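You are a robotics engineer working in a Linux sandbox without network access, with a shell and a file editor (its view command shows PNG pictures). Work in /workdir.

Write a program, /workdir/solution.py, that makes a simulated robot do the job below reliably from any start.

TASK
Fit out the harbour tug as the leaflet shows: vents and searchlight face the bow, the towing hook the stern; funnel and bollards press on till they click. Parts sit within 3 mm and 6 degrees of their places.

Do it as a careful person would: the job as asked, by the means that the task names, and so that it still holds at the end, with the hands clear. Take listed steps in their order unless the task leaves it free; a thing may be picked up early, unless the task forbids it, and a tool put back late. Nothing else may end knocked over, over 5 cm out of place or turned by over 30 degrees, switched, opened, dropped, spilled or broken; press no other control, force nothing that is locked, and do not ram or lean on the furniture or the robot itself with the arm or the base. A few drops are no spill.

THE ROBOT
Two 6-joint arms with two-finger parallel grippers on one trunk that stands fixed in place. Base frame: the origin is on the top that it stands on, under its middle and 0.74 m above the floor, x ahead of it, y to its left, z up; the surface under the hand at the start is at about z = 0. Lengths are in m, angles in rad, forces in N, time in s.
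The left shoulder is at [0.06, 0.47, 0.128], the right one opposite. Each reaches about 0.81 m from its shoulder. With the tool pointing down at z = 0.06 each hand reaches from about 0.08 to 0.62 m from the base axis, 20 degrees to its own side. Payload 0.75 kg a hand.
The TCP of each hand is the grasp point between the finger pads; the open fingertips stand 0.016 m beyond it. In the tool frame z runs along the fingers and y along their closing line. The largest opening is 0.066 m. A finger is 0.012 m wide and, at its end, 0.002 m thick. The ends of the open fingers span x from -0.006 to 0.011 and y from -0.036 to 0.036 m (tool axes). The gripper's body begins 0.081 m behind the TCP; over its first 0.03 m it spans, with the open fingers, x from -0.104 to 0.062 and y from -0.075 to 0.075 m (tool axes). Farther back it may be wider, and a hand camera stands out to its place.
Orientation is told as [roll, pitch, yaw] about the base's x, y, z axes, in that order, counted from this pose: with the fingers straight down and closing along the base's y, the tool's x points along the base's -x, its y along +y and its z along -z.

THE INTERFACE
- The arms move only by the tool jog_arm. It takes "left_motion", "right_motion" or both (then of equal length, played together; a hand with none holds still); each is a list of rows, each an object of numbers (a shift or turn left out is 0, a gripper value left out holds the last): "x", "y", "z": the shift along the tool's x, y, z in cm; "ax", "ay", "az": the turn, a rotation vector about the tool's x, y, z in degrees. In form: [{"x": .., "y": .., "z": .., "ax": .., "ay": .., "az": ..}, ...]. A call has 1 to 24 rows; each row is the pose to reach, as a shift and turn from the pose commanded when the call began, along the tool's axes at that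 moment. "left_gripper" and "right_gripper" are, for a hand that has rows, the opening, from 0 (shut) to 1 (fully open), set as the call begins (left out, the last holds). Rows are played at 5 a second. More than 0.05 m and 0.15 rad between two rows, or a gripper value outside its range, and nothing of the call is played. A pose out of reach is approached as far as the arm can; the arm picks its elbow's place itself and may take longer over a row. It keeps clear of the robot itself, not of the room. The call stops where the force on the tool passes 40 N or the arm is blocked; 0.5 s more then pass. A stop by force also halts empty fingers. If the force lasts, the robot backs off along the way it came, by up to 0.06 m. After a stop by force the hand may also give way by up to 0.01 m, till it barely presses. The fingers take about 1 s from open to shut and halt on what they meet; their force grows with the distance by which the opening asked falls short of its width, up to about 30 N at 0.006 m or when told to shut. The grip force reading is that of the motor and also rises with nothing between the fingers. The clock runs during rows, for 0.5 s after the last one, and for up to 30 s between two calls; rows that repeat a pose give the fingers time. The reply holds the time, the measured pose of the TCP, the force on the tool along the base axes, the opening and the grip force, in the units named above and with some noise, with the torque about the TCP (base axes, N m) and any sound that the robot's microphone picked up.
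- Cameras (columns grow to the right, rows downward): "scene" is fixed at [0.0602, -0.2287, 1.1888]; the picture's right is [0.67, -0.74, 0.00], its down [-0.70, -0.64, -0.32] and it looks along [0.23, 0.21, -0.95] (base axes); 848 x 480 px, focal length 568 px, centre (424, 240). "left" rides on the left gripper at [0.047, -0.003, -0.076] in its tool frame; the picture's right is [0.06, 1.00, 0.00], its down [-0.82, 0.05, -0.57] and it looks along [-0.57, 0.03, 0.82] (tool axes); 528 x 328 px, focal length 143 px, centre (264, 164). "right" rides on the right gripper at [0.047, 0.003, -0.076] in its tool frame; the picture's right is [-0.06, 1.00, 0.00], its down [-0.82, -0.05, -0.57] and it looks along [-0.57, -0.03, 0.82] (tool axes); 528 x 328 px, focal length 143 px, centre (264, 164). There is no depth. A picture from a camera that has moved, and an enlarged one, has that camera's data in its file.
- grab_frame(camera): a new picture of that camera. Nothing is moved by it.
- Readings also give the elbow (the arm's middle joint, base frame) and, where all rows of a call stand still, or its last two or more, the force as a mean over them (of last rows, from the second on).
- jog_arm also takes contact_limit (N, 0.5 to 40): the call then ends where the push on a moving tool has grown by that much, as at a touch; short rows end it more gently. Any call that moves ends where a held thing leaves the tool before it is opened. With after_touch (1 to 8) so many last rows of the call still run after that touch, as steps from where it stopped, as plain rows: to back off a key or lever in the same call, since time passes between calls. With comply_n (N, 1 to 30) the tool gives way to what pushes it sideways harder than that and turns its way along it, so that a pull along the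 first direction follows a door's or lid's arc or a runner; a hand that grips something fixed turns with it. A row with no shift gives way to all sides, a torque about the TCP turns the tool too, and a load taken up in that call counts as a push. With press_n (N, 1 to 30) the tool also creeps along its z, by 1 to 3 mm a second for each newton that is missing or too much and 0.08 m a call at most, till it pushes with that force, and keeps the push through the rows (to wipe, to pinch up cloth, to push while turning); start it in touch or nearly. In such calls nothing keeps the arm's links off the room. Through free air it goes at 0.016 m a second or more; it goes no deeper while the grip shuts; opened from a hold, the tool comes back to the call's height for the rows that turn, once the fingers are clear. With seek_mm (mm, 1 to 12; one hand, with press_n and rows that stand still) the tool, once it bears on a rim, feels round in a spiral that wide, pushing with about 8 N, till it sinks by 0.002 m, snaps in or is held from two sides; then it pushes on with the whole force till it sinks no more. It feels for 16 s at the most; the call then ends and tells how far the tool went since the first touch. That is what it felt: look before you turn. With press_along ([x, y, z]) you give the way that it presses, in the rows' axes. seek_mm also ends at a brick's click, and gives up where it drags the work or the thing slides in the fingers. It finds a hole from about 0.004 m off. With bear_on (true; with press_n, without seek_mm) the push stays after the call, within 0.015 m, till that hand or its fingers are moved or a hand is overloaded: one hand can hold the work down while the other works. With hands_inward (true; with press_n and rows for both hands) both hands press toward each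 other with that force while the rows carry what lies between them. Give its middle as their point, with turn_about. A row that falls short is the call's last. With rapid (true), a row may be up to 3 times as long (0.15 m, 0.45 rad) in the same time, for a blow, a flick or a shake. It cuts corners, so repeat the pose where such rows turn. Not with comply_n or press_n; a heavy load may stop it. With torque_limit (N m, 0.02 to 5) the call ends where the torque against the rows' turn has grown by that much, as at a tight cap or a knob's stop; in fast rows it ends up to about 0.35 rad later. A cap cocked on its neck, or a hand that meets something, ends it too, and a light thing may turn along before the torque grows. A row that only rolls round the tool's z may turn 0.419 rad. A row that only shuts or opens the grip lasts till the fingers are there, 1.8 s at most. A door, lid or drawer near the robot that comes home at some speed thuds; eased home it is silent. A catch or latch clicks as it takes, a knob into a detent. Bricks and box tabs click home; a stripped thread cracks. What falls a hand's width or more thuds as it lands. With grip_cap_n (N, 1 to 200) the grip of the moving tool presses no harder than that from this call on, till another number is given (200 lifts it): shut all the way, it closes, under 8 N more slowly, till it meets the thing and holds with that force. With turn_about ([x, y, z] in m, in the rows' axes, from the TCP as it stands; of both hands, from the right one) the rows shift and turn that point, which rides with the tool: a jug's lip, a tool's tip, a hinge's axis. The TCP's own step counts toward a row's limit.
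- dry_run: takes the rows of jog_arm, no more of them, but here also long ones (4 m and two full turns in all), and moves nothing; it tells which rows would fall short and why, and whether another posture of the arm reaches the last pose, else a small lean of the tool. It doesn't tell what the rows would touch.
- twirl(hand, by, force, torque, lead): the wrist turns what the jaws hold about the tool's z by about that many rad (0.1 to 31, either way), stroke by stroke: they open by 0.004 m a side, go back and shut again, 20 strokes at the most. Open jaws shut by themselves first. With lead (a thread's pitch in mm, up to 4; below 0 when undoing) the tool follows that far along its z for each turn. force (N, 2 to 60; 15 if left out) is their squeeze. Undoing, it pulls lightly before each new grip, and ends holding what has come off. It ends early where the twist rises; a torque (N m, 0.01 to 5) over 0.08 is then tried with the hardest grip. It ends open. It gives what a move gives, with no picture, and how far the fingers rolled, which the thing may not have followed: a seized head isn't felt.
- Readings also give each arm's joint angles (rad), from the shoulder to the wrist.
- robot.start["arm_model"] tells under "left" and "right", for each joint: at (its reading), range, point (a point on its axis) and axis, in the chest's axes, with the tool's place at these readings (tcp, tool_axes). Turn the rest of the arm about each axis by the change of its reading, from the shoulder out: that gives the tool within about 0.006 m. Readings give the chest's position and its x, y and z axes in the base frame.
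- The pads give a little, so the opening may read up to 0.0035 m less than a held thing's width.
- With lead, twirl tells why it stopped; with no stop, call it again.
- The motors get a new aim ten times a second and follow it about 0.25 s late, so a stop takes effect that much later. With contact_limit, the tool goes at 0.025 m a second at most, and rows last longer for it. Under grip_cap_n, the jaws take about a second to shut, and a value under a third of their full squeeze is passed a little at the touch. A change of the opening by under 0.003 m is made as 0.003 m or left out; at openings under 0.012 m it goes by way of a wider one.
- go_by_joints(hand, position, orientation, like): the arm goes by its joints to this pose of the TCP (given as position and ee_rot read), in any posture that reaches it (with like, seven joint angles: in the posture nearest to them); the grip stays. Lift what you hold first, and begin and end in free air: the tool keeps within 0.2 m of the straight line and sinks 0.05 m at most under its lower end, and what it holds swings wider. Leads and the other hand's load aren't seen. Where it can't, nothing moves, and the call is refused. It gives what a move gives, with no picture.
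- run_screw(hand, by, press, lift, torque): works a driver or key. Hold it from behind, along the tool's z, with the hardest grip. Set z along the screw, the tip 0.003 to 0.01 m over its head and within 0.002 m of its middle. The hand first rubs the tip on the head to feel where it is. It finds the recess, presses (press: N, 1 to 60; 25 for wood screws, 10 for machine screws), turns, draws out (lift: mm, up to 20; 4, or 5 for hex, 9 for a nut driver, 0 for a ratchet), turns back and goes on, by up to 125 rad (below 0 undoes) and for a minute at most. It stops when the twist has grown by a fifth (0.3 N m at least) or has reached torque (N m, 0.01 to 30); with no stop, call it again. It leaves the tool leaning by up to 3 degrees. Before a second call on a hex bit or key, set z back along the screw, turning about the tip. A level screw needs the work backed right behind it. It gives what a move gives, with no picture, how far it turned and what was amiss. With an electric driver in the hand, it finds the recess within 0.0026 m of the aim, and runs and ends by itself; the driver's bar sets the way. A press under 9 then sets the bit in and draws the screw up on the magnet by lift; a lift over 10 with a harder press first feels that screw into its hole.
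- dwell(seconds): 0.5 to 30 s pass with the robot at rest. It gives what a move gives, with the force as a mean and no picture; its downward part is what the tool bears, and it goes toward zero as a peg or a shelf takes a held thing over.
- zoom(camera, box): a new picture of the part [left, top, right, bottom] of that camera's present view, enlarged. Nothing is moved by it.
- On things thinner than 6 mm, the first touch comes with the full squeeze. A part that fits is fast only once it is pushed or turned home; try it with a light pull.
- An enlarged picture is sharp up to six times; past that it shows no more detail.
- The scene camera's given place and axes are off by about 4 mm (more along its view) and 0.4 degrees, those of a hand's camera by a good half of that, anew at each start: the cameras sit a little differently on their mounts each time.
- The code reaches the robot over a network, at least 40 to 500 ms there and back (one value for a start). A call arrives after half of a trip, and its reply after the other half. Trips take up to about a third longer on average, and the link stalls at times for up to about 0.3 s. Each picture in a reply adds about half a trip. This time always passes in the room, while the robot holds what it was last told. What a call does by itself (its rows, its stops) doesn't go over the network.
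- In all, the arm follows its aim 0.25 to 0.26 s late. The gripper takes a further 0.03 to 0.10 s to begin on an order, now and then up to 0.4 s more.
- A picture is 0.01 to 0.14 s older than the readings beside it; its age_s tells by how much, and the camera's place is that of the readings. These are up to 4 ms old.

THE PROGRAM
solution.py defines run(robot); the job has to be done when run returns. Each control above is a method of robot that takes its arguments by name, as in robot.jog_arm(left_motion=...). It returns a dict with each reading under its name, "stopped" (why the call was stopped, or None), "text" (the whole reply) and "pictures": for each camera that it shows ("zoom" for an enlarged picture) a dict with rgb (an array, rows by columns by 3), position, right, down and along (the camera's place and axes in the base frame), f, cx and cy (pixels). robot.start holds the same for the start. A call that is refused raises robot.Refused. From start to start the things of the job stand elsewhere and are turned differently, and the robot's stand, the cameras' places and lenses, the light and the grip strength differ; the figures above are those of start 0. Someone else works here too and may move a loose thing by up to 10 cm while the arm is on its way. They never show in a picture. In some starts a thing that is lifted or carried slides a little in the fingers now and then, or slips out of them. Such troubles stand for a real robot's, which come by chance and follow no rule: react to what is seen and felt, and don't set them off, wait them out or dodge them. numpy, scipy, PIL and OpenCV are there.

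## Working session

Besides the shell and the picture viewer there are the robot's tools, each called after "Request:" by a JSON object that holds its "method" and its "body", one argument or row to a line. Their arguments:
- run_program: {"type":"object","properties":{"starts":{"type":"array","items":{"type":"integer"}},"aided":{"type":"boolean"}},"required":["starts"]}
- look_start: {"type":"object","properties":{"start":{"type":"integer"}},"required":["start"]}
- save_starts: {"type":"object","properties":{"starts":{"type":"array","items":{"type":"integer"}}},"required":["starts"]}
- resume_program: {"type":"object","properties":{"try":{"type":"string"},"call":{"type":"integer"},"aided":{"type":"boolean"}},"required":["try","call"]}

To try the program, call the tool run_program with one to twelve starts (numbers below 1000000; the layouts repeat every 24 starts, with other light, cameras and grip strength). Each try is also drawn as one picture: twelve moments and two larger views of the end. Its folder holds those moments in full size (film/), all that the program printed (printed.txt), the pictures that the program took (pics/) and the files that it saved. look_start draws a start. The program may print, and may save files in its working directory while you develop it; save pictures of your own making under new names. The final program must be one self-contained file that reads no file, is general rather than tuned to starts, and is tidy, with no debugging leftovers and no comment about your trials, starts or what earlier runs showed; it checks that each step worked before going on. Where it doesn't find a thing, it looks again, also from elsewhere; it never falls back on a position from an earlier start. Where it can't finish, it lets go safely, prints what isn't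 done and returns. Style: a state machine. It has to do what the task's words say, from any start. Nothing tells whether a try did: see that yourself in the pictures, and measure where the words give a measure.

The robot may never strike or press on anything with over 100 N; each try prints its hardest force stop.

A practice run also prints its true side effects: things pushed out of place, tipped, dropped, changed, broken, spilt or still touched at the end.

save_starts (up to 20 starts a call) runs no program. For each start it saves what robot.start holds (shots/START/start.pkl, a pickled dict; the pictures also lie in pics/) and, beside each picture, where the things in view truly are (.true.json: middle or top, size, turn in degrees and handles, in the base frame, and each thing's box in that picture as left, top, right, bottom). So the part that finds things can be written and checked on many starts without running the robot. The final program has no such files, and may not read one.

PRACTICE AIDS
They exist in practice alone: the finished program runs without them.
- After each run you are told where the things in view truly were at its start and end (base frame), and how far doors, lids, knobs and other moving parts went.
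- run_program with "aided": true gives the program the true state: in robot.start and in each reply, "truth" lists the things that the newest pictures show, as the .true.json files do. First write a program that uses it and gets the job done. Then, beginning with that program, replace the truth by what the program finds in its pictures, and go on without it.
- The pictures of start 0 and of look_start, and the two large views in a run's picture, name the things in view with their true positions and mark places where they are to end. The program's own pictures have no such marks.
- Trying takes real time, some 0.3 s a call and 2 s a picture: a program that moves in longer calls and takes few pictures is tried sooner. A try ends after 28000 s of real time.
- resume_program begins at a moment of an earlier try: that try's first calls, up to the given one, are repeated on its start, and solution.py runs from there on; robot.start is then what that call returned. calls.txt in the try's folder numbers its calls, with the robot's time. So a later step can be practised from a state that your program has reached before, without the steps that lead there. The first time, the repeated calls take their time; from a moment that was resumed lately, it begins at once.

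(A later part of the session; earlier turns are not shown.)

```bash
cd /workdir && cat src/g_site.py src/h_moves.py
```

```text
# ---------------------------------------------------------------- what stands where


def hand_points():
    """Points on the hand with shut fingers, the room that each needs, and the finger (+1, -1) that it rides on."""
    sets = [(np.r_[solid.skin(15 * MM)[0], solid.corners], 6 * MM, 0) for solid in HAND_BODY]
    for k, solid in enumerate(finger_solids(0.0)):
        pitch, room = ((3.2, 0.0), (6.0, 1.0), (11.0, 3.0))[k % 3]
        rim = np.linspace(solid.rings[0], np.roll(solid.rings[0], 1, 0), 4).reshape(-1, 3)
        sets.append((np.r_[solid.skin(pitch * MM)[0], rim], room * MM, 1 if k < 3 else -1))
    return [np.concatenate(column) for column in zip(*[
        (points, np.full(len(points), room), np.full(len(points), side)) for points, room, side in sets])]


HAND_POINTS, HAND_ROOM, HAND_SIDES = hand_points()
HAND_CORNERS = np.concatenate([solid.corners for solid in HAND_BODY[:3]])
HAND_MARKS = np.unique(cKDTree(HAND_POINTS).query(
    [share * corner + (1 - share) * other for solid in HAND_BODY[:3] + finger_solids(0.0)
     for corner, other in zip(*solid.rings) for share in (0, 0.5, 1)])[1])


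def hand_at(opening):
    return HAND_POINTS + np.outer(HAND_SIDES, [0, opening / 2, 0])


def arm_solids(arm, q, opening):
    places, axes, tool = arm.chain.links(q)
    placed = [(solid, tool) for solid in HAND_BODY + finger_solids(opening)]
    for start, end in (places[1:3], places[2:4]):
        along = unit(end - start)
        placed.append((LINK, frame(start, np.c_[np.cross(axes[1], along), axes[1], along])))
    return placed


def off_the_feet(points):
    """How far points are from the zones round the arms' feet into which the robot doesn't take its hands."""
    radial = np.hypot(points[:, 0] - 0.06, np.abs(points[:, 1]) - 0.47) - 0.105
    return np.hypot(np.maximum(radial, 0), np.maximum(points[:, 2] - 0.075, 0)) - 0.014


def carried(poses, points):
    """Points of a moving frame at each of its poses, in one list."""
    return (points @ np.swapaxes(poses[:, :3, :3], 1, 2) + poses[:, None, :3, 3]).reshape(-1, 3)


class Thing:
    """A part of the kit; its pose is in the base frame, and cov is the doubt about it in its own."""

    def __init__(self, kind, pose, cov):
        self.kind, self.model, self.pose, self.cov = kind, kind.model, pose, cov
        self.slot, self.holder, self.grip = None, None, None
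        self.sure, self.shown, self.eyes = False, 1.0, []
        self.moves, self.vetted = 0, False
        self.votes = np.zeros(len(kind.facings))

    def face_as_seen(self):
        """Turns the pose to the facing for which the pictures have given most votes."""
        best = self.votes.argmax()
        self.pose, self.votes = self.pose @ self.kind.facings[best], np.roll(self.votes, -best)

    def wants_a_look(self):
        return not self.sure and len(self.eyes) < 3

    def fallen(self):
        return abs(self.pose[2, 2] - self.kind.usual[0][2, 2]) > 0.2

    def aboard(self):
        return self.middle()[2] > self.model.size.max() / 2 + 0.02

    def middle(self):
        return apply(self.pose, self.model.centre)

    def corners(self):
        return apply(self.pose, self.model.box)

    def skin(self):
        return apply(self.pose, self.model.points[::5])


class Site:
    """All that is known to stand on the table."""

    def __init__(self, rig):
        self.rig, self.things, self.greys = rig, [], {}
        self.hull_start = self.leaflet = None
        self.standing, self.slots, self.unseen = standing_things(), kit_slots(), np.zeros((0, 3))

    def loose(self, kind=None):
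        return [thing for thing in self.things if not thing.slot and not thing.holder and kind in (None, thing.kind)]

    def slots_for(self, kind):
        return [slot for slot in self.slots if slot.kind is kind and not slot.thing]

    def wanted(self):
        """The kinds of part that are still to be fitted."""
        return list(dict.fromkeys(slot.kind for slot in self.slots if not slot.thing))

    def missing(self):
        return [kind for kind in self.wanted() if len(self.loose(kind)) < len(self.slots_for(kind))]

    def occupied(self, fit, but=()):
        """Whether a fitted part would stand inside something known."""
        model = fit.kind.model
        return (Cover(self.solids(but)).distance(apply(fit.pose, model.points - 2 * MM * model.normals), MM) < -MM).mean() > 0.2

    def add(self, thing):
        """Lists a part; if that makes too many, in place of one that was only glimpsed or is listed hard by."""
        stale = [old for old in self.loose(thing.kind) if old.shown < 0.6 or np.linalg.norm(old.middle() - thing.middle()) < 0.03]
        if stale and thing.kind not in self.missing():
            self.things.remove(min(stale, key=lambda old: old.shown))
        self.things.append(thing)

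    def place_of(self, slot):
        bearer = slot.bearer
        ground = self.hull() if not bearer else bearer.thing.pose if bearer.thing else self.place_of(bearer)
        return ground @ slot.place

    def fit_into(self, slot, thing):
        thing.slot, slot.thing, thing.holder, thing.eyes = slot, thing, None, []
        thing.pose, thing.cov = self.place_of(slot), level_doubt(self.place_of(slot), 0.45, 0.3, 0.3, 0.6)

    def hull(self):
        return self.hull_start @ from_twist(self.rig.errors.of("hull"))

    def solids(self, but=(), until=None):
        """Everything that stands about, except the things or models named, or will once a slot's turn has come."""
        placed = list(self.standing)
        for slot in self.slots[:self.slots.index(until) if until else 0]:
            if not slot.thing:
                placed += slot.kind.model.placed(self.place_of(slot))
        if self.hull_start is not None and HULL not in but:
            placed += HULL.placed(self.hull())
        if self.leaflet is not None and LEAFLET not in but:
            placed += LEAFLET.placed(self.leaflet)
        for thing in self.things:
            if thing not in but and not thing.holder:
                placed += thing.model.placed(thing.pose)
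        return placed

    def blockers(self, shot, but=()):
        """What may block the sight in a picture, except the things or models named."""
        blockers = self.solids(but)
        for arm, posture in shot.postures.items():
            blockers += arm_solids(arm, *posture)
        if shot.arm:
            tool, load = shot.tool(), shot.arm.load
            blockers += [(solid, tool) for solid in finger_solids(shot.opening)]
            if load and load not in but:
                blockers += load.model.placed(tool @ load.grip)
        return blockers

    def view(self, shot, but=()):
        return shot.view.put(shot.pose(), self.blockers(shot, but))

    def find_hull(self, shot):
        """Looks for the planked deck all over the table."""
        view = self.view(shot, [HULL])
        x, y = np.meshgrid(np.arange(0, 0.7, 0.004), np.arange(-0.5, 0.5, 0.004), indexing="ij")
        at = view.project(np.stack([x, y, np.full_like(x, DECK * MM)], -1)).astype(np.float32)
        plan = cv2.remap(view.image, at, None, cv2.INTER_LINEAR) + 1
        tint = np.log(plan / np.median(plan[plan.min(2) > 2], 0))
        warm = ((tint[..., 0] - tint[..., 2] > 0.35) & (tint[..., 0] > 0)).astype(np.uint8)
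        _, labels, stats, _ = cv2.connectedComponentsWithStats(cv2.morphologyEx(warm, cv2.MORPH_OPEN, np.ones((3, 3))))
        fits = []
        for label in np.argsort(-stats[1:, cv2.CC_STAT_AREA])[:3] + 1:
            patch = np.c_[x[labels == label], y[labels == label]]
            keel = np.linalg.eigh(np.cov(patch.T))[1][:, 1]
            fits += [locate(HULL, view, frame([*patch.mean(0), 0], rot_z(heading(way))),
                            spread([15, 15, 1], [0.1, 0.1, 4]), 3) for way in (keel, -keel)]
        best = max(fits, key=lambda fit: fit.support, default=None)
        if best and best.support > 0.55:
            self.hull_start = frame([*best.pose[:2, 3], 0], rot_z(heading(best.pose[:3, 0])))
            self.learn_from_hull(shot)
        return self.hull_start is not None

    def find_leaflet(self, shot):
        view = self.view(shot, [LEAFLET])
        fits = []
        for x in np.arange(0.45, 0.7, 0.06):
            for y in np.arange(-0.3, 0.31, 0.1):
                for yaw in (-0.2, 0.0, 0.2):
                    T = frame([x, y, 0], rot_z(yaw))
                    fits += guesses(LEAFLET, view, T, spread([15, 24, 0.1], [0.01, 0.01, 2.6]), 1500, 1)[0]
        fits = [locate(LEAFLET, view, T, spread([10, 10, 3], [0.3, 0.5, 1.5]), 3, 1500)
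                for _, T in sorted(fits, key=lambda found: -found[0])[:8]]
        best = max(fits, key=lambda fit: fit.support * min(fit.count, 150) ** 0.5, default=None)
        if best and best.support > 0.6:
            self.leaflet = frame([*best.pose[:2, 3], 0], rot_z(heading(best.pose[:3, 0])))

    def fitted(self):
        return [slot for slot in self.slots if slot.thing]

    def learn_from_hull(self, shot):
        """Corrects the estimate of the robot's errors by where a picture shows the hull, and gives that pose."""
        errors, T = self.rig.errors, self.hull()
        reach = shot.reach(T)
        reach[:, Errors.BLOCKS["hull"]] = np.eye(6)
        doubt = reach @ errors.cov @ reach.T + shot.wobble(T)
        fit = locate(HULL, self.view(shot, [HULL]), T, doubt)
        if fit.support > 0.55 and fit.count > 60:
            shown = inverse(shot.pose()) @ fit.pose
            errors.learn(reach, doubt, to_twist(inverse(T) @ fit.pose), fit.cov)
            for thing in self.things:
                if thing.slot:
                    thing.pose = self.hull() @ inverse(T) @ thing.pose
            return shot.pose() @ shown
        return None

    def learn_from_fingers(self, shot):
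        """Corrects the estimate of a camera's mount by where its picture shows the fingers."""
        errors, T = self.rig.errors, shot.tool()
        reach = np.zeros((6, len(errors.values)))
        reach[:, Errors.BLOCKS[shot.camera]][:, -6:] = -adjoint(shot.arm.lens())
        doubt = reach @ errors.cov @ reach.T + spread(0.3, 0.1)
        fit = locate(finger_model(shot.opening), shot.view.put(shot.pose()), T, doubt)
        if fit.support > 0.5:
            errors.learn(reach, doubt, to_twist(inverse(T) @ fit.pose), fit.cov)
        return fit


class Room:
    """Tells how much room an arm has among the things that stand about; a load is a model with its grip."""

    def __init__(self, solids):
        self.cover = Cover(solids)

    def for_points(self, points, most=0.02, floor=True):
        distance = self.cover.distance(points, most)
        return np.minimum(distance, points[:, 2] + 1.2 * MM) if floor else distance

    def for_hand(self, tools, opening, most=0.012, floor=True):
        """The least room for the hand at each of the tool's poses."""
        points, shape = carried(tools, hand_at(opening)), (len(tools), len(HAND_ROOM))
        room = self.for_points(points, most + HAND_ROOM.max(), floor).reshape(shape) - HAND_ROOM
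        return np.minimum(room, off_the_feet(points).reshape(shape)).min(1, initial=most)

    def roughly_for_hand(self, tools, openings):
        """The same from a few points on the hand only, with an opening for each pose."""
        points = carried(tools, HAND_POINTS[HAND_MARKS]).reshape(len(tools), len(HAND_MARKS), 3)
        points += np.outer(openings / 2, HAND_SIDES[HAND_MARKS])[..., None] * tools[:, None, :3, 1]
        points, shape = points.reshape(-1, 3), points.shape[:2]
        room = self.for_points(points, 0.012).reshape(shape) - HAND_ROOM[HAND_MARKS]
        return np.minimum(room, off_the_feet(points).reshape(shape)).min(1)

    def for_load(self, poses, model, most=0.012, floor=True):
        return self.for_points(carried(poses, model.points[::3]), most, floor).reshape(len(poses), -1).min(1)

    def for_links(self, arm, path, most=0.012):
        """The least room that the forearm and the upper arm have, and that they leave the hand, at each posture."""
        places, _, tools = arm.chain.links(path)
        upper, fore = np.linspace(places[:, 1], places[:, 2], 11), np.linspace(places[:, 2], places[:, 3], 11)
        points = np.r_[upper[6:], fore]
        room = self.for_points(points.reshape(-1, 3), most + 0.04).reshape(len(points), -1).min(0) - 0.04
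        hand = carried(tools, HAND_CORNERS).reshape(len(path), -1, 1, 3)
        for link, radius in ((upper, 0.045), (fore[:-1], 0.028)):
            room = np.minimum(room, np.linalg.norm(hand - link.swapaxes(0, 1)[:, None], axis=-1).min((1, 2)) - radius)
        return room

    def along(self, arm, path, opening, load=None, most=0.012):
        """The least room for the arm and its load at each posture."""
        tools = arm.chain.pose(path)
        room = np.minimum(self.for_hand(tools, opening, most), self.for_links(arm, path, most))
        return np.minimum(room, self.for_load(tools @ load[1], load[0], most)) if load else room


class Router:
    """Finds ways for an arm that keep the wanted room, or gain it on leaving the postures at their ends."""

    def __init__(self, room, arm, ends, opening, load, wanted):
        self.room, self.arm, self.ends, self.hand, self.wanted = room, arm, np.array(ends), (opening, load, wanted), wanted
        self.rooms, self.places = room.along(arm, self.ends, *self.hand), arm.chain.pose(self.ends)[:, :3, 3]

    def leg(self, a, b):
        """Joint angles along the direct way between two postures, or None if it isn't free."""
        path = np.linspace(a, b, int(np.abs(b - a) @ [25, 25, 18, 9, 9, 5]) + 2)
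        away = np.linalg.norm(self.arm.chain.pose(path)[:, None, :3, 3] - self.places, axis=2)
        needed = np.minimum((self.rooms + 10 * self.wanted * away).min(1), self.wanted) - 2 * MM
        return path if a is b or (self.room.along(self.arm, path, *self.hand) > needed).all() else None

    def ways_up(self, q, height):
        for drawn_in in (0.0, None, 0.7):
            path = self.leg(q, self.arm.chain.raised(q, height, drawn_in))
            if path is not None:
                yield path

    def route(self):
        """Joint angles of a way that arches over what lies between the two ends, or None."""
        start, end = self.ends
        if np.linalg.norm(self.places[0, :2] - self.places[1, :2]) < 0.08 and self.leg(start, end) is not None:
            return self.leg(start, end)[1:]
        for height in (0.13, 0.17, 0.21, 0.25, 0.3, 0.36):
            for up, down in itertools.product(self.ways_up(start, height), self.ways_up(end, height)):
                across = self.leg(up[-1], down[-1])
                if across is not None:
                    return np.r_[up[1:], across[1:], down[-2::-1]]
        return None

# ---------------------------------------------------------------- getting about and looking

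SIGHT = unit([-0.2, 0.0, 1.0])
CLEAR_OF_FINGERS = (np.array([264, 93]), 0.57)


def tool_at(position, yaw, pitch=0.0):
    return frame(position, rot_z(yaw) @ rot_y(pitch) @ DOWNWARD)


def parked(arm):
    return arm.chain.solve(tool_at([0.25, np.sign(arm.chain.base[1, 3]) * 0.5, 0.35], 0))[0]


def effort(start, ends):
    """Roughly the seconds that the way from one posture to others takes."""
    return (np.abs(ends - start) * [2.5, 2.5, 2.0, 1.4, 1.4, 1.4]).max(-1)


def route(site, arm, posture, opening=None):
    room, load = Room(site.solids()), arm.load and (arm.load.model, arm.load.grip)
    for wanted in (0.02, 0.012, 0.006, 0.003):
        path = Router(room, arm, (arm.joints(), posture), max(opening or 0, arm.opening()), load, wanted).route()
        if path is not None:
            return path
    return None


def travel(site, arm, posture, opening=None):
    """Takes an arm through free air to a posture, with the other arm out of its way."""
    for other in site.rig.arms.values():
        if other is not arm and not np.array_equal(posture, parked(arm)):
            park(site, other)
    path = route(site, arm, posture, opening)
    if path is None:
        raise Trouble("there is no free way")
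    stopped = arm.follow(path, opening=opening)
    if stopped:
        raise Trouble(stopped)


def park(site, arm):
    if np.abs(arm.joints() - parked(arm)).max() > 0.2:
        travel(site, arm, parked(arm))
    if arm.aim_guessed:
        arm.take_up()


def viewpoints(site, arm, eye, target, spins=np.arange(12) * np.pi / 6):
    """The postures that hold the camera at the eye with the target in view, the nearest first."""
    def basis(sight):
        across = unit(np.cross(sight, [1, 0.01, 0]))
        return np.c_[np.cross(across, sight), across, sight]
    axes = basis(unit(target - eye)) @ spin(2, spins) @ basis(SIGHT).T
    postures, slack = arm.chain.solve(frames(eye - axes @ arm.lens()[:3, 3], axes))
    postures = postures[slack > 0.02]
    if len(postures):
        postures = postures[Room(site.solids()).along(arm, postures, FULL_OPENING, None, 0.02) > 0.015]
    return postures[np.argsort(effort(arm.joints(), postures))]


def calibrate(site, arm):
    """Looks at the hull in several postures, aslant where it is far off; that shows how the arm's readings are off."""
    site.learn_from_fingers(site.rig.zoom(arm.side, np.array([264, 160]), 0.45))
    end = np.sign(apply(inverse(site.hull()), arm.chain.base[:3, 3])[0])
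    for along, twist, pitch, distance in ((0.15, 0, 0, 0.22), (0.1, 2.2, 0.3, 0.19), (0.05, 0.6, -0.3, 0.21),
                                          (0.12, -1.8, 0.2, 0.18)):
        target = apply(site.hull(), [end * along, 0, DECK * MM])
        for lean in (0.0, 0.2, 0.4, 0.6, 0.8):
            slant = frame(target, rot_z(heading(target - arm.chain.base[:3, 3])) @ rot_y(-lean))
            back = frame(-arm.lens()[:3, 3] - distance / np.cos(lean) * SIGHT)
            posture, slack = arm.chain.solve(slant @ tool_at(0 * UP, end * twist, pitch) @ back)
            if slack > 0 and route(site, arm, posture) is not None:
                travel(site, arm, posture)
                site.learn_from_hull(site.rig.zoom(arm.side, *CLEAR_OF_FINGERS))
                break
```

```bash
cd /workdir && cat dev/o8.py dev/ed.py dev/mk.sh dev/lg.sh; ls dev; grep -n "def mast" -A14 src/d_things.py; grep -n "def searchlight" -A14 src/d_things.py;  grep -n "def wheelhouse_roof" -A14 src/d_things.py; grep -n "def finger_solids" -A24 src/d_things.py; grep -n "HAND_BODY" -A8 src/d_things.py
```

```text
from off import *
import re,collections
R=collections.defaultdict(list)
for f in sorted(sum((glob.glob(f'/workdir/runs/{r}_*/log.txt') for r in sys.argv[1:]),[])):
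    run=os.path.dirname(f); cur=None
    for l in open(f):
        m=re.search(r'approach @\d+ (.*) (left|right) w(\d+) \[\d+d o(\d+)',l)
        if m: ap=m
        if 'grasp True' in l: cur=dict(kind=ap[1],w=ap[3],o=ap[4],n=None,tries=0,ok=False,run=run[-11:].replace('_start','/'))
        m=re.search(r'#(\d+) grip (sup[\d.]+|None)',l)
        if m and cur and cur['n'] is None:
            cur['n']=int(m[1]); cur['sup']=m[2]; d=pickle.load(open(glob.glob(f'{run}/d/{int(m[1]):03d}_*')[0],'rb')); g=[t[4] for t in d['things'] if t[5]][0]
            eye=apply(inverse(g),np.array([.047,0,-.076])); cur['ang']=np.arccos(unit(eye-apply(inverse(g),PAD[:3,3])*[0,0,1])[2])/DEG; cur['z']=apply(inverse(g),PAD[:3,3])[2]*1e3; cur['lean']=np.arccos(np.clip(-g[2,2],-1,1))/DEG*np.sign(g[0,2])
        if ' TRY ' in l and cur:
            if not cur['tries']: R[cur['kind']].append(cur)
            cur['tries']+=1; cur['ok']='True' in l
for k,v in R.items(): t=np.array([c['tries'] for c in v]); print(f"{k:16s} n{len(v)} mean {t.mean():.1f} max {t.max()} failed grips {sum(not c['ok'] for c in v)}")
print([(round(c['lean']),round(c['ang']),round(c['z']),c['o'],c['sup'][-2:],c['tries'],'' if c['ok'] else 'X') for c in sorted(R['mast'],key=lambda c:c['lean'])])
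def sub(path,*pairs):
    s=open('/workdir/src/'+path).read()
    for old,new in pairs:
        assert s.count(old)==1,(path,old,s.count(old))
        s=s.replace(old,new)
    open('/workdir/src/'+path,'w').write(s)
def between(path,a,b,new):
    s=open('/workdir/src/'+path).read(); assert s.count(a)==1,(path,a,s.count(a)); i=s.index(a); j=s.index(b,i+1) if b else len(s)
    open('/workdir/src/'+path,'w').write(s[:i]+new+s[j:])
#!/bin/bash
# usage: mk.sh script.py  -> solution.py = src + script
cd /workdir; cat src/[a-y]_*.py "$@" > solution.py
#!/bin/bash
# lg.sh RUN_startK from to : compact log between two times
awk -v a=$2 -v b=$3 '$1+0>=a && $1+0<=b' runs/$1/log.txt | grep -v -E "${4:-      move| found |hull surprise| inspect @|(carry|align|insert|verify|choose|pick) @}" | cut -c1-${W:-150}
T7.pkl
b1.py
b2.py
base0.py
bundle.py
c1.py
ck.py
col.pkl
common.py
crop.py
e1.py
ed.py
f0.py
f1.py
g1.py
gr.py
h0.py
h1.pkl
h1.py
h2.pkl
h2.py
h3.py
h4.pkl
h4.py
h5.py
hard.py
hullp.py
i1.py
i2.py
i3.py
i4.py
j1.py
j2.py
j3.py
j4.py
j5.py
j6.py
j7.py
k0.py
k1.py
k2.py
k3.py
k4.py
kinds0.py
l1.py
lg.sh
lib.py
log.py
m1.py
m2.py
m3.py
m4.py
m5.py
mk.sh
mos.py
mos7.pkl
n1.py
n2.py
n3.py
names.py
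o1.py
o2.py
o3.py
o4.py
o5.py
o6.py
o7.py
o8.py
off.py
p1.py
p2.py
partsp.py
plan_view.py
pp.pkl
pv2.py
q1.py
q2.py
q3.py
q4.py
rA.py
rB.py
rC.py
rD.py
rE.py
rF.py
rG.py
rS.py
rail.npy
refit.py
refit2.py
resume.txt
s1.py
s2.py
s3.py
s4.py
s5.py
s6.py
sheet.py
show.py
t.py
tmp_things.py
tr.py
v1.py
v2.py
v3.py
v4.py
v5.py
v6.py
x0.py
131:def mast(foot=18, height=16, thick=7.5, thin=5.5, yard=101.7, yard_length=44, spar=2.7, ball=7.6, top=131):
132-    round_off = [(top + ball / 2 * (np.sin(a) - 1), ball * np.cos(a)) for a in np.linspace(-1.3, 1.3, 5)]
133-    return Model([block(foot, foot, 0, height, "white", 1),
134-                  turned([(height, thick), (top - 0.8 * ball, thin)], "pine", sides=12, crease=0),
135-                  turned([(-yard_length / 2, spar), (yard_length / 2, spar)], "pine", place=along_y(yard), sides=12, crease=0),
136-                  turned(round_off, "brass", sides=12, crease=0)])
137-
138-
139-def anchor_winch(length=22, width=32, height=11, rounding=1, axle=19.3, cheek=18.5, outer=14, inner=11, drum=12):
140-    return Model([block(length, width, 0, height, "fir", rounding),
141-                  turned([(-inner, drum), (inner, drum)], "rope", place=along_y(axle))]
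142-                 + [turned([(side * inner, cheek), (side * outer, cheek)], "fir", place=along_y(axle), crease=0.3)
143-                    for side in (1, -1)])
144-
145-
125:def searchlight(foot=13, height=12, diameter=15, drum=15.2, axle=19.5, lens=13):
126-    ends = [(-drum / 2, diameter - 2), (1 - drum / 2, diameter), (drum / 2 - 1, diameter), (drum / 2, diameter - 2)]
127-    return Model([block(foot, foot, 0, height, "brass", 0.6), turned(ends, "brass", place=along_x(axle), crease=0.3),
128-                  turned([(drum / 2 - 1, lens), (drum / 2 + 0.5, lens)], "white", place=along_x(axle))])
129-
130-
131-def mast(foot=18, height=16, thick=7.5, thin=5.5, yard=101.7, yard_length=44, spar=2.7, ball=7.6, top=131):
132-    round_off = [(top + ball / 2 * (np.sin(a) - 1), ball * np.cos(a)) for a in np.linspace(-1.3, 1.3, 5)]
133-    return Model([block(foot, foot, 0, height, "white", 1),
134-                  turned([(height, thick), (top - 0.8 * ball, thin)], "pine", sides=12, crease=0),
135-                  turned([(-yard_length / 2, spar), (yard_length / 2, spar)], "pine", place=along_y(yard), sides=12, crease=0),
136-                  turned(round_off, "brass", sides=12, crease=0)])
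137-
138-
139-def anchor_winch(length=22, width=32, height=11, rounding=1, axle=19.3, cheek=18.5, outer=14, inner=11, drum=12):
121:def wheelhouse_roof(length=50, width=54, height=11, rounding=2):
122-    return Model([block(length, width, 0, height, "pale", rounding), stud(6, 6, height)])
123-
124-
125-def searchlight(foot=13, height=12, diameter=15, drum=15.2, axle=19.5, lens=13):
126-    ends = [(-drum / 2, diameter - 2), (1 - drum / 2, diameter), (drum / 2 - 1, diameter), (drum / 2, diameter - 2)]
127-    return Model([block(foot, foot, 0, height, "brass", 0.6), turned(ends, "brass", place=along_x(axle), crease=0.3),
128-                  turned([(drum / 2 - 1, lens), (drum / 2 + 0.5, lens)], "white", place=along_x(axle))])
129-
130-
131-def mast(foot=18, height=16, thick=7.5, thin=5.5, yard=101.7, yard_length=44, spar=2.7, ball=7.6, top=131):
132-    round_off = [(top + ball / 2 * (np.sin(a) - 1), ball * np.cos(a)) for a in np.linspace(-1.3, 1.3, 5)]
133-    return Model([block(foot, foot, 0, height, "white", 1),
134-                  turned([(height, thick), (top - 0.8 * ball, thin)], "pine", sides=12, crease=0),
135-                  turned([(-yard_length / 2, spar), (yard_length / 2, spar)], "pine", place=along_y(yard), sides=12, crease=0),
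186:def finger_solids(opening):
187-    """The fingers in the tool frame: blade, shank and carriage of each."""
188-    sections = ((16.3, -1.7, 8.5, 0, 0.8), (-19.2, -14.4, 15.6, 3.5, 13.2), (-45, -23, 26, 5, 24), (-81, -26, 29, 2, 41))
189-    solids = []
190-    for side in (1, -1):
191-        rings = [oblong(z, front - back, thick, (front + back) / 2, side * (opening / MM / 2 + inset + thick / 2))
192-                 for z, back, front, inset, thick in sections]
193-        solids += [Solid(rings[k:k + 2], crease=0.3) for k in range(3)]
194-    return solids
195-
196-
197-def finger_model(opening):
198-    solids = finger_solids(opening)
199-    model = Model(solids[::3], bulk=solids[1:3] + solids[4:])
200-    model.edges[(model.edges[:, 2] < 0) & (model.edges[:, 5] < 0), 13:15] = 0
201-    return model
202-
203-
204-def standing_things():
205-    """The camera's pole and the arms' feet, in the base frame."""
206-    pole = frame([0, 0, 0.09], rot_y(-17 * DEG))
207-    solids = [turned([(0, 104), (45, 104)], sides=12), turned([(45, 100), (100, 84)], sides=8),
208-              turned([(0, 52), (700, 52)], sides=8, place=pole)]
209-    for y in (470, -470):
210-        solids += [turned([(0, 212), (12, 212)], x=60, y=y, sides=12), turned([(12, 136), (85, 136)], x=60, y=y, sides=12),
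216:HAND_BODY = [block(54, 152, -112, -81, x=1.5), block(86, 52, -150, -88, x=-63), block(44, 32, -105, -69, x=42),
217-             block(62, 72, -230, -112)]
218-LINK = block(76, 84, -35, 335)
```

```bash
cd /workdir && cat src/b_shape.py | sed -n 60,192p; cat dev/log.py dev/rE.py
```

```text
        a, b, c, normal = (np.concatenate(part) for part in zip(*fans))
        area = np.cumsum(np.linalg.norm(np.cross(b - a, c - a), axis=1) / 2)
        index = np.arange(max(4, int(area[-1] / pitch ** 2))) + 0.5
        k = np.searchsorted(area, index / len(index) * area[-1])
        u, v = np.sqrt(index * 0.7548777 % 1)[:, None], (index * 0.5698403 % 1)[:, None]
        return a[k] + u * (b[k] - a[k]) + u * v * (c[k] - b[k]) + self.radius * normal[k], normal[k]


def block(length, width, bottom, top, colour=None, radius=0.0, x=0.0, y=0.0, **more):
    return Solid([oblong(z, length - 2 * radius, width - 2 * radius, x, y) for z in (bottom + radius, top - radius)],
                 colour, radius, **more)


def turned(profile, colour=None, x=0.0, y=0.0, sides=20, **more):
    """A convex body of revolution from (height, diameter) pairs."""
    return Solid([oval(z, d, d, x, y, sides) for z, d in profile], colour, **more)


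def drawn_lines(points, normal, other=None, **more):
    """Edge rows for a closed line (mm) on a face, or between two faces."""
    a = np.array(points, float) * MM
    left = np.broadcast_to(normal, a.shape)
    right = left if other is None else np.broadcast_to(other, a.shape)
    return edge_rows(a, np.roll(a, -1, 0), left, right, **more)


class Cover:
    """Convex bodies in one frame, which may hide things or stand in the way."""

    def __init__(self, placed):
        self.planes, low, high = [], [], []
        for solid, T in placed:
            normals, corners = solid.normals @ T[:3, :3].T, apply(T, solid.corners)
            self.planes.append(np.c_[normals, solid.offsets + normals @ T[:3, 3]].astype(np.float32))
            low.append(corners.min(0) - solid.radius)
            high.append(corners.max(0) + solid.radius)
        self.low, self.high = np.reshape(low, (-1, 3)), np.reshape(high, (-1, 3))

    def hides(self, points, eye, margin=0.0, own=None):
        """Which of the points the eye can't see; own numbers the body that each point lies on."""
        hidden, sights = np.zeros(len(points), bool), np.float32(points - eye)
        centres, radii = (self.low + self.high) / 2 - eye, np.linalg.norm(self.high - self.low, axis=1) / 2 + margin
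        grazing = np.sqrt(np.maximum((centres ** 2).sum(1) - radii ** 2, 0)) - (np.linalg.norm(centres, axis=1) < radii)
        passed = np.float32(centres) @ (sights / np.linalg.norm(sights, axis=1)[:, None]).T > np.float32(grazing)[:, None]
        if own is not None:
            passed &= own != np.arange(len(radii))[:, None]
        for k in np.nonzero(passed.any(1))[0]:
            rays = np.nonzero(passed[k] & ~hidden)[0]
            normals, limit = self.planes[k][:, :3], self.planes[k][:, 3:] + np.float32(margin)
            near = normals @ points[rays].T.astype(np.float32) - limit
            drop = near - (normals @ eye[:, None].astype(np.float32) - limit)
            falling = drop > 0
            cross = near / np.where(falling, drop, np.minimum(drop, -1e-9))
            enter, leave = np.where(falling, cross, 0).max(0, initial=0), np.where(falling, 1, cross).min(0, initial=1)
            hidden[rays] = enter < leave
        return hidden

    def distance(self, points, most):
        """At least how far each point is from the bodies, told up to most."""
        distance = np.full(len(points), most, np.float32)
        points = np.ascontiguousarray(points.T, np.float32)
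        low, high = points.min(1, initial=np.inf), points.max(1, initial=-np.inf)
        for k in np.nonzero(((self.low - most < high) & (self.high + most > low)).all(1))[0]:
            boxed = np.maximum(self.low[k, :, None] - points, points - self.high[k, :, None]).max(0)
            near = np.nonzero(boxed < distance)[0]
            planed = (self.planes[k][:, :3] @ points[:, near] - self.planes[k][:, 3:]).max(0)
            distance[near] = np.minimum(distance[near], np.maximum(planed, boxed[near]))
        return distance


class Model:
    """A rigid thing made of solids, of lines drawn on them, and of bulk whose edges aren't looked for."""

    def __init__(self, solids, lines=(), bulk=()):
        self.solids = list(solids) + list(bulk)
        self.edges = np.concatenate([s.edges for s in solids] + list(lines))
        self.owner = np.full(len(self.edges), -1)
        own = [k for k, s in enumerate(solids) for _ in s.edges]
        self.owner[:len(own)] = own
        self.cover = Cover(self.placed(np.eye(4)))
        self.low, self.high = self.cover.low.min(0), self.cover.high.max(0)
        self.centre, self.size = (self.low + self.high) / 2, self.high - self.low
        self.box = np.array([[x, y, z] for x in (0, 1) for y in (0, 1) for z in (0, 1)]) * self.size + self.low
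        skins = [s.skin(max(np.sort(self.size)[1] / 12, 1.8 * MM)) for s in self.solids]
        points, normals = (np.concatenate(part) for part in zip(*skins))
        outer = self.cover.distance(points + 0.3 * MM * normals, MM) > 0
        self.points, self.normals = points[outer], normals[outer]
        self.bearer = np.concatenate([np.full(len(p), k) for k, (p, _) in enumerate(skins)])[outer]
        self.colours = np.array([s.colour or "" for s in self.solids])[self.bearer]

    def placed(self, T):
        return [(solid, T) for solid in self.solids]

    def edge_samples(self, eye, step):
        """Edge numbers, shares along them and weights of the edge points that face the eye."""
        e = self.edges
        sight = eye - (e[:, 0:3] + e[:, 3:6]) / 2
        length = np.linalg.norm(np.cross(e[:, 3:6] - e[:, 0:3], sight), axis=1) / (sight ** 2).sum(1)
        sight = unit(sight)
        a, b = (sight * e[:, 6:9]).sum(1), (sight * e[:, 9:12]).sum(1)
        weight = np.where((a > 0) != (b > 0), e[:, 14], e[:, 13] * (np.minimum(a, b) > 0.12))
        shown = np.nonzero(weight > 0)[0]
        if not len(shown):
            return shown, np.zeros(0), np.zeros(0)
        total = np.cumsum(length[shown])
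        at = np.arange(step / 2, total[-1], step)
        k = np.searchsorted(total, at)
        return shown[k], 1 - (total[k] - at) / length[shown[k]], weight[shown[k]]

    def edge_points(self, eye, index, share):
        """Places and directions of edge samples, with the rounding as seen from the eye."""
        e = self.edges[index]
        way = unit(e[:, 3:6] - e[:, 0:3])
        points = e[:, 0:3] + share[:, None] * (e[:, 3:6] - e[:, 0:3])
        sight, out = eye - points, unit(e[:, 6:9] + e[:, 9:12])
        rim = ((sight * e[:, 6:9]).sum(1) > 0) != ((sight * e[:, 9:12]).sum(1) > 0)
        across = unit(np.cross(way, sight))
        across *= np.sign((across * out).sum(1, keepdims=True))
        return points + e[:, 12:13] * np.where(rim[:, None], across, out), way

    def outline(self, eye, step):
        """The visible edge points, their directions and weights, and the edges that they lie on."""
        index, share, weight = self.edge_samples(eye, step)
        points, way = self.edge_points(eye, index, share)
        keep = ~self.cover.hides(points, eye, -0.25 * MM, self.owner[index])
        return points[keep], way[keep], weight[keep], index[keep]

    def surface(self, eye):
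        """The visible surface points that have a colour, and their colours."""
        keep = ((unit(eye - self.points) * self.normals).sum(1) > 0.3) & (self.colours != "")
        keep[keep] = ~self.cover.hides(self.points[keep], eye, 0.2 * MM, self.bearer[keep])
        return self.points[keep], self.colours[keep]



# ---- development logging
import pickle,os,time,traceback
exec(open('/workdir/dev/ck.py').read())
np.set_printoptions(precision=1,suppress=True,linewidth=200)
LOGF=open('log.txt','w'); T0=time.time(); G={}; MOVES=[]; EVENTS=[]
def log(*a): print(f"{G['rig'].reading['time'] if 'rig' in G else 0:6.1f}",*a,file=LOGF,flush=True)
def event(*a): EVENTS.append(f"{G['rig'].reading['time']:.0f}s "+' '.join(map(str,a))); log('EVENT',*a)
def tw(A,B): return to_twist(inverse(A)@B)*np.r_[[1e3]*3,[1/DEG]*3]
def btw(A,B): return np.r_[(B[:3,3]-A[:3,3])*1e3,Rotation.from_matrix(B[:3,:3]@A[:3,:3].T).as_rotvec()/DEG]
def wrapf(name,after,holder=None):
    f=getattr(holder,name) if holder else globals()[name]
    def g(*a,**k):
        r=f(*a,**k); after(r,*a,**k); return r
    setattr(holder,name,g) if holder else globals().__setitem__(name,g)
def _shot(r,s,rig,camera,picture):
    G['n']=n=s.n=G.get('n',0)+1; site=G['site']; job=G['job']
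    os.makedirs('d',exist_ok=True); d=dict(picture); d['rgb']=cv2.imencode('.jpg',picture['rgb'],[cv2.IMWRITE_JPEG_QUALITY,97])[1]
    d.update(cam=camera,est=s.pose(),tool=s.tool() if s.arm else None,opening=s.opening if s.arm else None,hull=site.hull() if site.hull_start is not None else None,leaflet=site.leaflet,
      arms=[(a.side,p) for a,p in s.postures.items()],doubt0=s.reach(np.eye(4))@rig.errors.cov@s.reach(np.eye(4)).T,state=G.get('state'),slot=site.slots.index(job.slot) if job.slot else None,seat=job.seat,
      things=[(t.kind.name,t.pose,t.cov,site.slots.index(t.slot) if t.slot else None,t.grip if t.holder else None,t is job.thing) for t in site.things])
    pickle.dump(d,open(f"d/{n:03d}_{G.get('state')}.pkl",'wb'))
wrapf('__init__',_shot,Shot)
def _call(r,s,control,**k):
    G['calls']=G.get('calls',0)+1
    if r.get('stopped'): log('   STOP',control,r['stopped'])
    for l in r.get('text','').split('\n'):
        if l.startswith('heard') or l and not l.startswith(('time','left','right','chest','stop')) and control not in('zoom','grab_frame'):
            log('   TEXT',l)
            if 'thud' in l: event('thud in',G.get('state'),G['job'].thing.kind.name if G['job'].thing else '')
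wrapf('call',_call,Rig)
_follow=Arm.follow
def follow(s,path,pace=.04,push=None,*a,**k):
    q0,a0=s.told_joints(),s.motors.solve(s.aim)[0]; r=_follow(s,path,pace,push,*a,**k); P=np.atleast_2d(path)
    MOVES.append(dict(side=s.side,t=s.rig.reading['time'],q0=q0,a0=a0,path=P-s.rig.errors.of_joints(s,P),q=s.told_joints(),aim=s.motors.solve(s.aim)[0],push=push,pace=pace,stopped=r,state=G.get('state'),load=bool(s.load),force=s.rig.reading[s.side+'_force']))
    if G.get('state') in VERBOSE: log('      move',btw(s.chain.pose(P[-1]),s.pose()),f"push {-push[2]:.0f}" if push is not None else '',s.rig.reading[s.side+'_force'] if push is not None else '')
    return r
Arm.follow=follow; VERBOSE=('pick','insert','set_down','press','shove')
def fs(f): return 'None' if f is None else f'sup{f.support:.2f} n{f.count} tint{f.tinted:.2f} sh{f.shown:.2f} s{f.score:.0f}'
def _confirm(f,s,kind,T,cov):
    if G.get('voting'): return
    if G.get('state') in ('verify','align','press') or G.get('state')=='approach' and T is G['job'].thing.pose: log(f'   #{s.shot.n} confirm',kind.name,fs(f),btw(T,f.pose))
wrapf('confirm',_confirm,Search)
_vote=Search.vote
def vote(s,thing,T,cov):
    G['voting']=1; _vote(s,thing,T,cov); G['voting']=0
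    if thing.votes.argmax(): event(f'   #{s.shot.n} FACING',thing.kind.name,(thing.votes-thing.votes[0]).round())
Search.vote=vote
_sg=study_grip
def study_grip(site,arm):
    g=arm.load.grip; f=_sg(site,arm); log(f"   #{G['n']} grip",fs(f),tw(PAD,arm.load.grip@inverse(g)@PAD),'w',round(arm.opening()*1e3,1))
    if f is None: event('grip not seen',arm.load.kind.name,G['n'])
    return f
_lh=Site.learn_from_hull
def lh(s,shot):
    A=inverse(shot.pose())@s.hull(); r=_lh(s,shot)
    if r is None: log(f'   #{shot.n} hull not fitted')
    elif shot.arm:
        p=frame(shot.tool()[:3,3]); log(f'   #{shot.n} hull surprise',btw(p,r@inverse(shot.pose()@A)@p),'rest',btw(p,r@inverse(s.hull())@p))
    return r
Site.learn_from_hull=lh
wrapf('grasp',lambda r,access,thing,width:(log if r else event)('   grasp',r,thing.kind.name,f'w {access.arm.opening()*1e3:.1f} of {width*1e3:.1f}'))
wrapf('bear_down',lambda r,arm,target,force,*a,**k:log(f'   bear {force} left {r*1e3:.1f}',*(['at',btw(G['job'].seat,arm.pose()@arm.load.grip)] if arm.load else [])))
wrapf('add',lambda r,s,t:log(f"   #{G['n']} found",t.kind.name,(t.middle()*1e3).round(),f'up{t.pose[2,2]:.1f} sh{t.shown:.2f}',t.sure),Site)
wrapf('try_seat',lambda r,site,arm,slot,seat,hunch,force:log('   TRY',arm.load.kind.name,r,G['job'].pecks,btw(seat,arm.pose()@arm.load.grip),f'rise {rise_over(seat,arm.pose()@arm.load.grip,arm.load.model)*1e3:.1f} lean {np.arccos(min(-arm.pose()[2,2],1))/DEG:.0f}'))
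wrapf('press_home',lambda r,arm,slot,most:(log if slot.clicked else event)('   click',slot.clicked,slot.kind.name,f'F {arm.pushes_down():.0f}'))
wrapf('hear',lambda r,s,snapped:(log if snapped else event)('   HEAR',snapped,G.get('state')),Job)
wrapf('study_ground',lambda r,site,arm,slot:log('   ground',btw(site.place_of(slot),r)))
wrapf('study_seated',lambda r,site,shot,thing,seat:(log if r[1] else event)(f'   #{shot.n} seated',r[1],thing.kind.name,fs(r[0]),btw(seat,r[0].pose),'v',(thing.votes-thing.votes[0]).round()[1:]))
def acc(m,a): return f"{np.arccos(min(-a.tool[2,2],1))/DEG:.0f}d o{(a.opening-m.width)*1000:.0f} c{a.cost:.1f}{' side' if len(a.loaded)>1 else ''}" if a else '-'
def step(job,state):
    G['state']=state.__name__; m=job.move
    if state.__name__ in CHECK: save_ck(job,state.__name__,f"ck/{G.get('calls',0):04d}_{state.__name__}.pkl")
    log(state.__name__,f"@{G.get('calls',0)}",*([job.thing.kind.name,m.arm.side,f"w{m.width*1e3:.0f} [{acc(m,m.take)} sk{gap(m.take.tool@m.take.grip,m.thing.pose)[1]/DEG:.0f}|{acc(m,m.leave)}]",'seat' if m.target and m.target.seated else 'stage',(job.thing.middle()*1e3).round()] if state.__name__=='approach' else []))
    if state.__name__ in ('look_about','give_up','shove','mend','feel','find_dropped'): event(state.__name__,job.thing.kind.name if job.thing else '')
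    return state()
def finish(job):
    pickle.dump(MOVES,open('moves.pkl','wb')); open('events.txt','w').write('\n'.join(EVENTS)+'\n'); print('fitted',sum(bool(s.thing) for s in job.site.slots),'time',job.rig.reading['time'],'real',round(time.time()-T0),'cpu',round(time.process_time()))
def begin(robot):
    if robot.start['time']>0.5:
        job,G['first'],G['calls']=load_ck(robot,open('/workdir/dev/resume.txt').read().strip())
    else:
        job=Job(robot); G['first']='wake'; os.makedirs('ck',exist_ok=True); pickle.dump(dict(robot.start),open('ck/start.pkl','wb'))
    G.update(job=job,rig=job.rig,site=job.site); return job
CHECK=('choose','align','survey','recover','look_about','verify','search_deck')
def run(robot):
    job=begin(robot); state=getattr(job,G['first']); n=0
    try:
        while state and n<700 and not os.path.exists('/workdir/dev/STOP'):
            n+=1
            try: state=step(job,state)
            except Trouble as t: event('TROUBLE',G['state'],job.thing.kind.name if job.thing else '',t); state=job.recover
    except Exception: log(traceback.format_exc()); print(traceback.format_exc()[-300:])
    finish(job)
```

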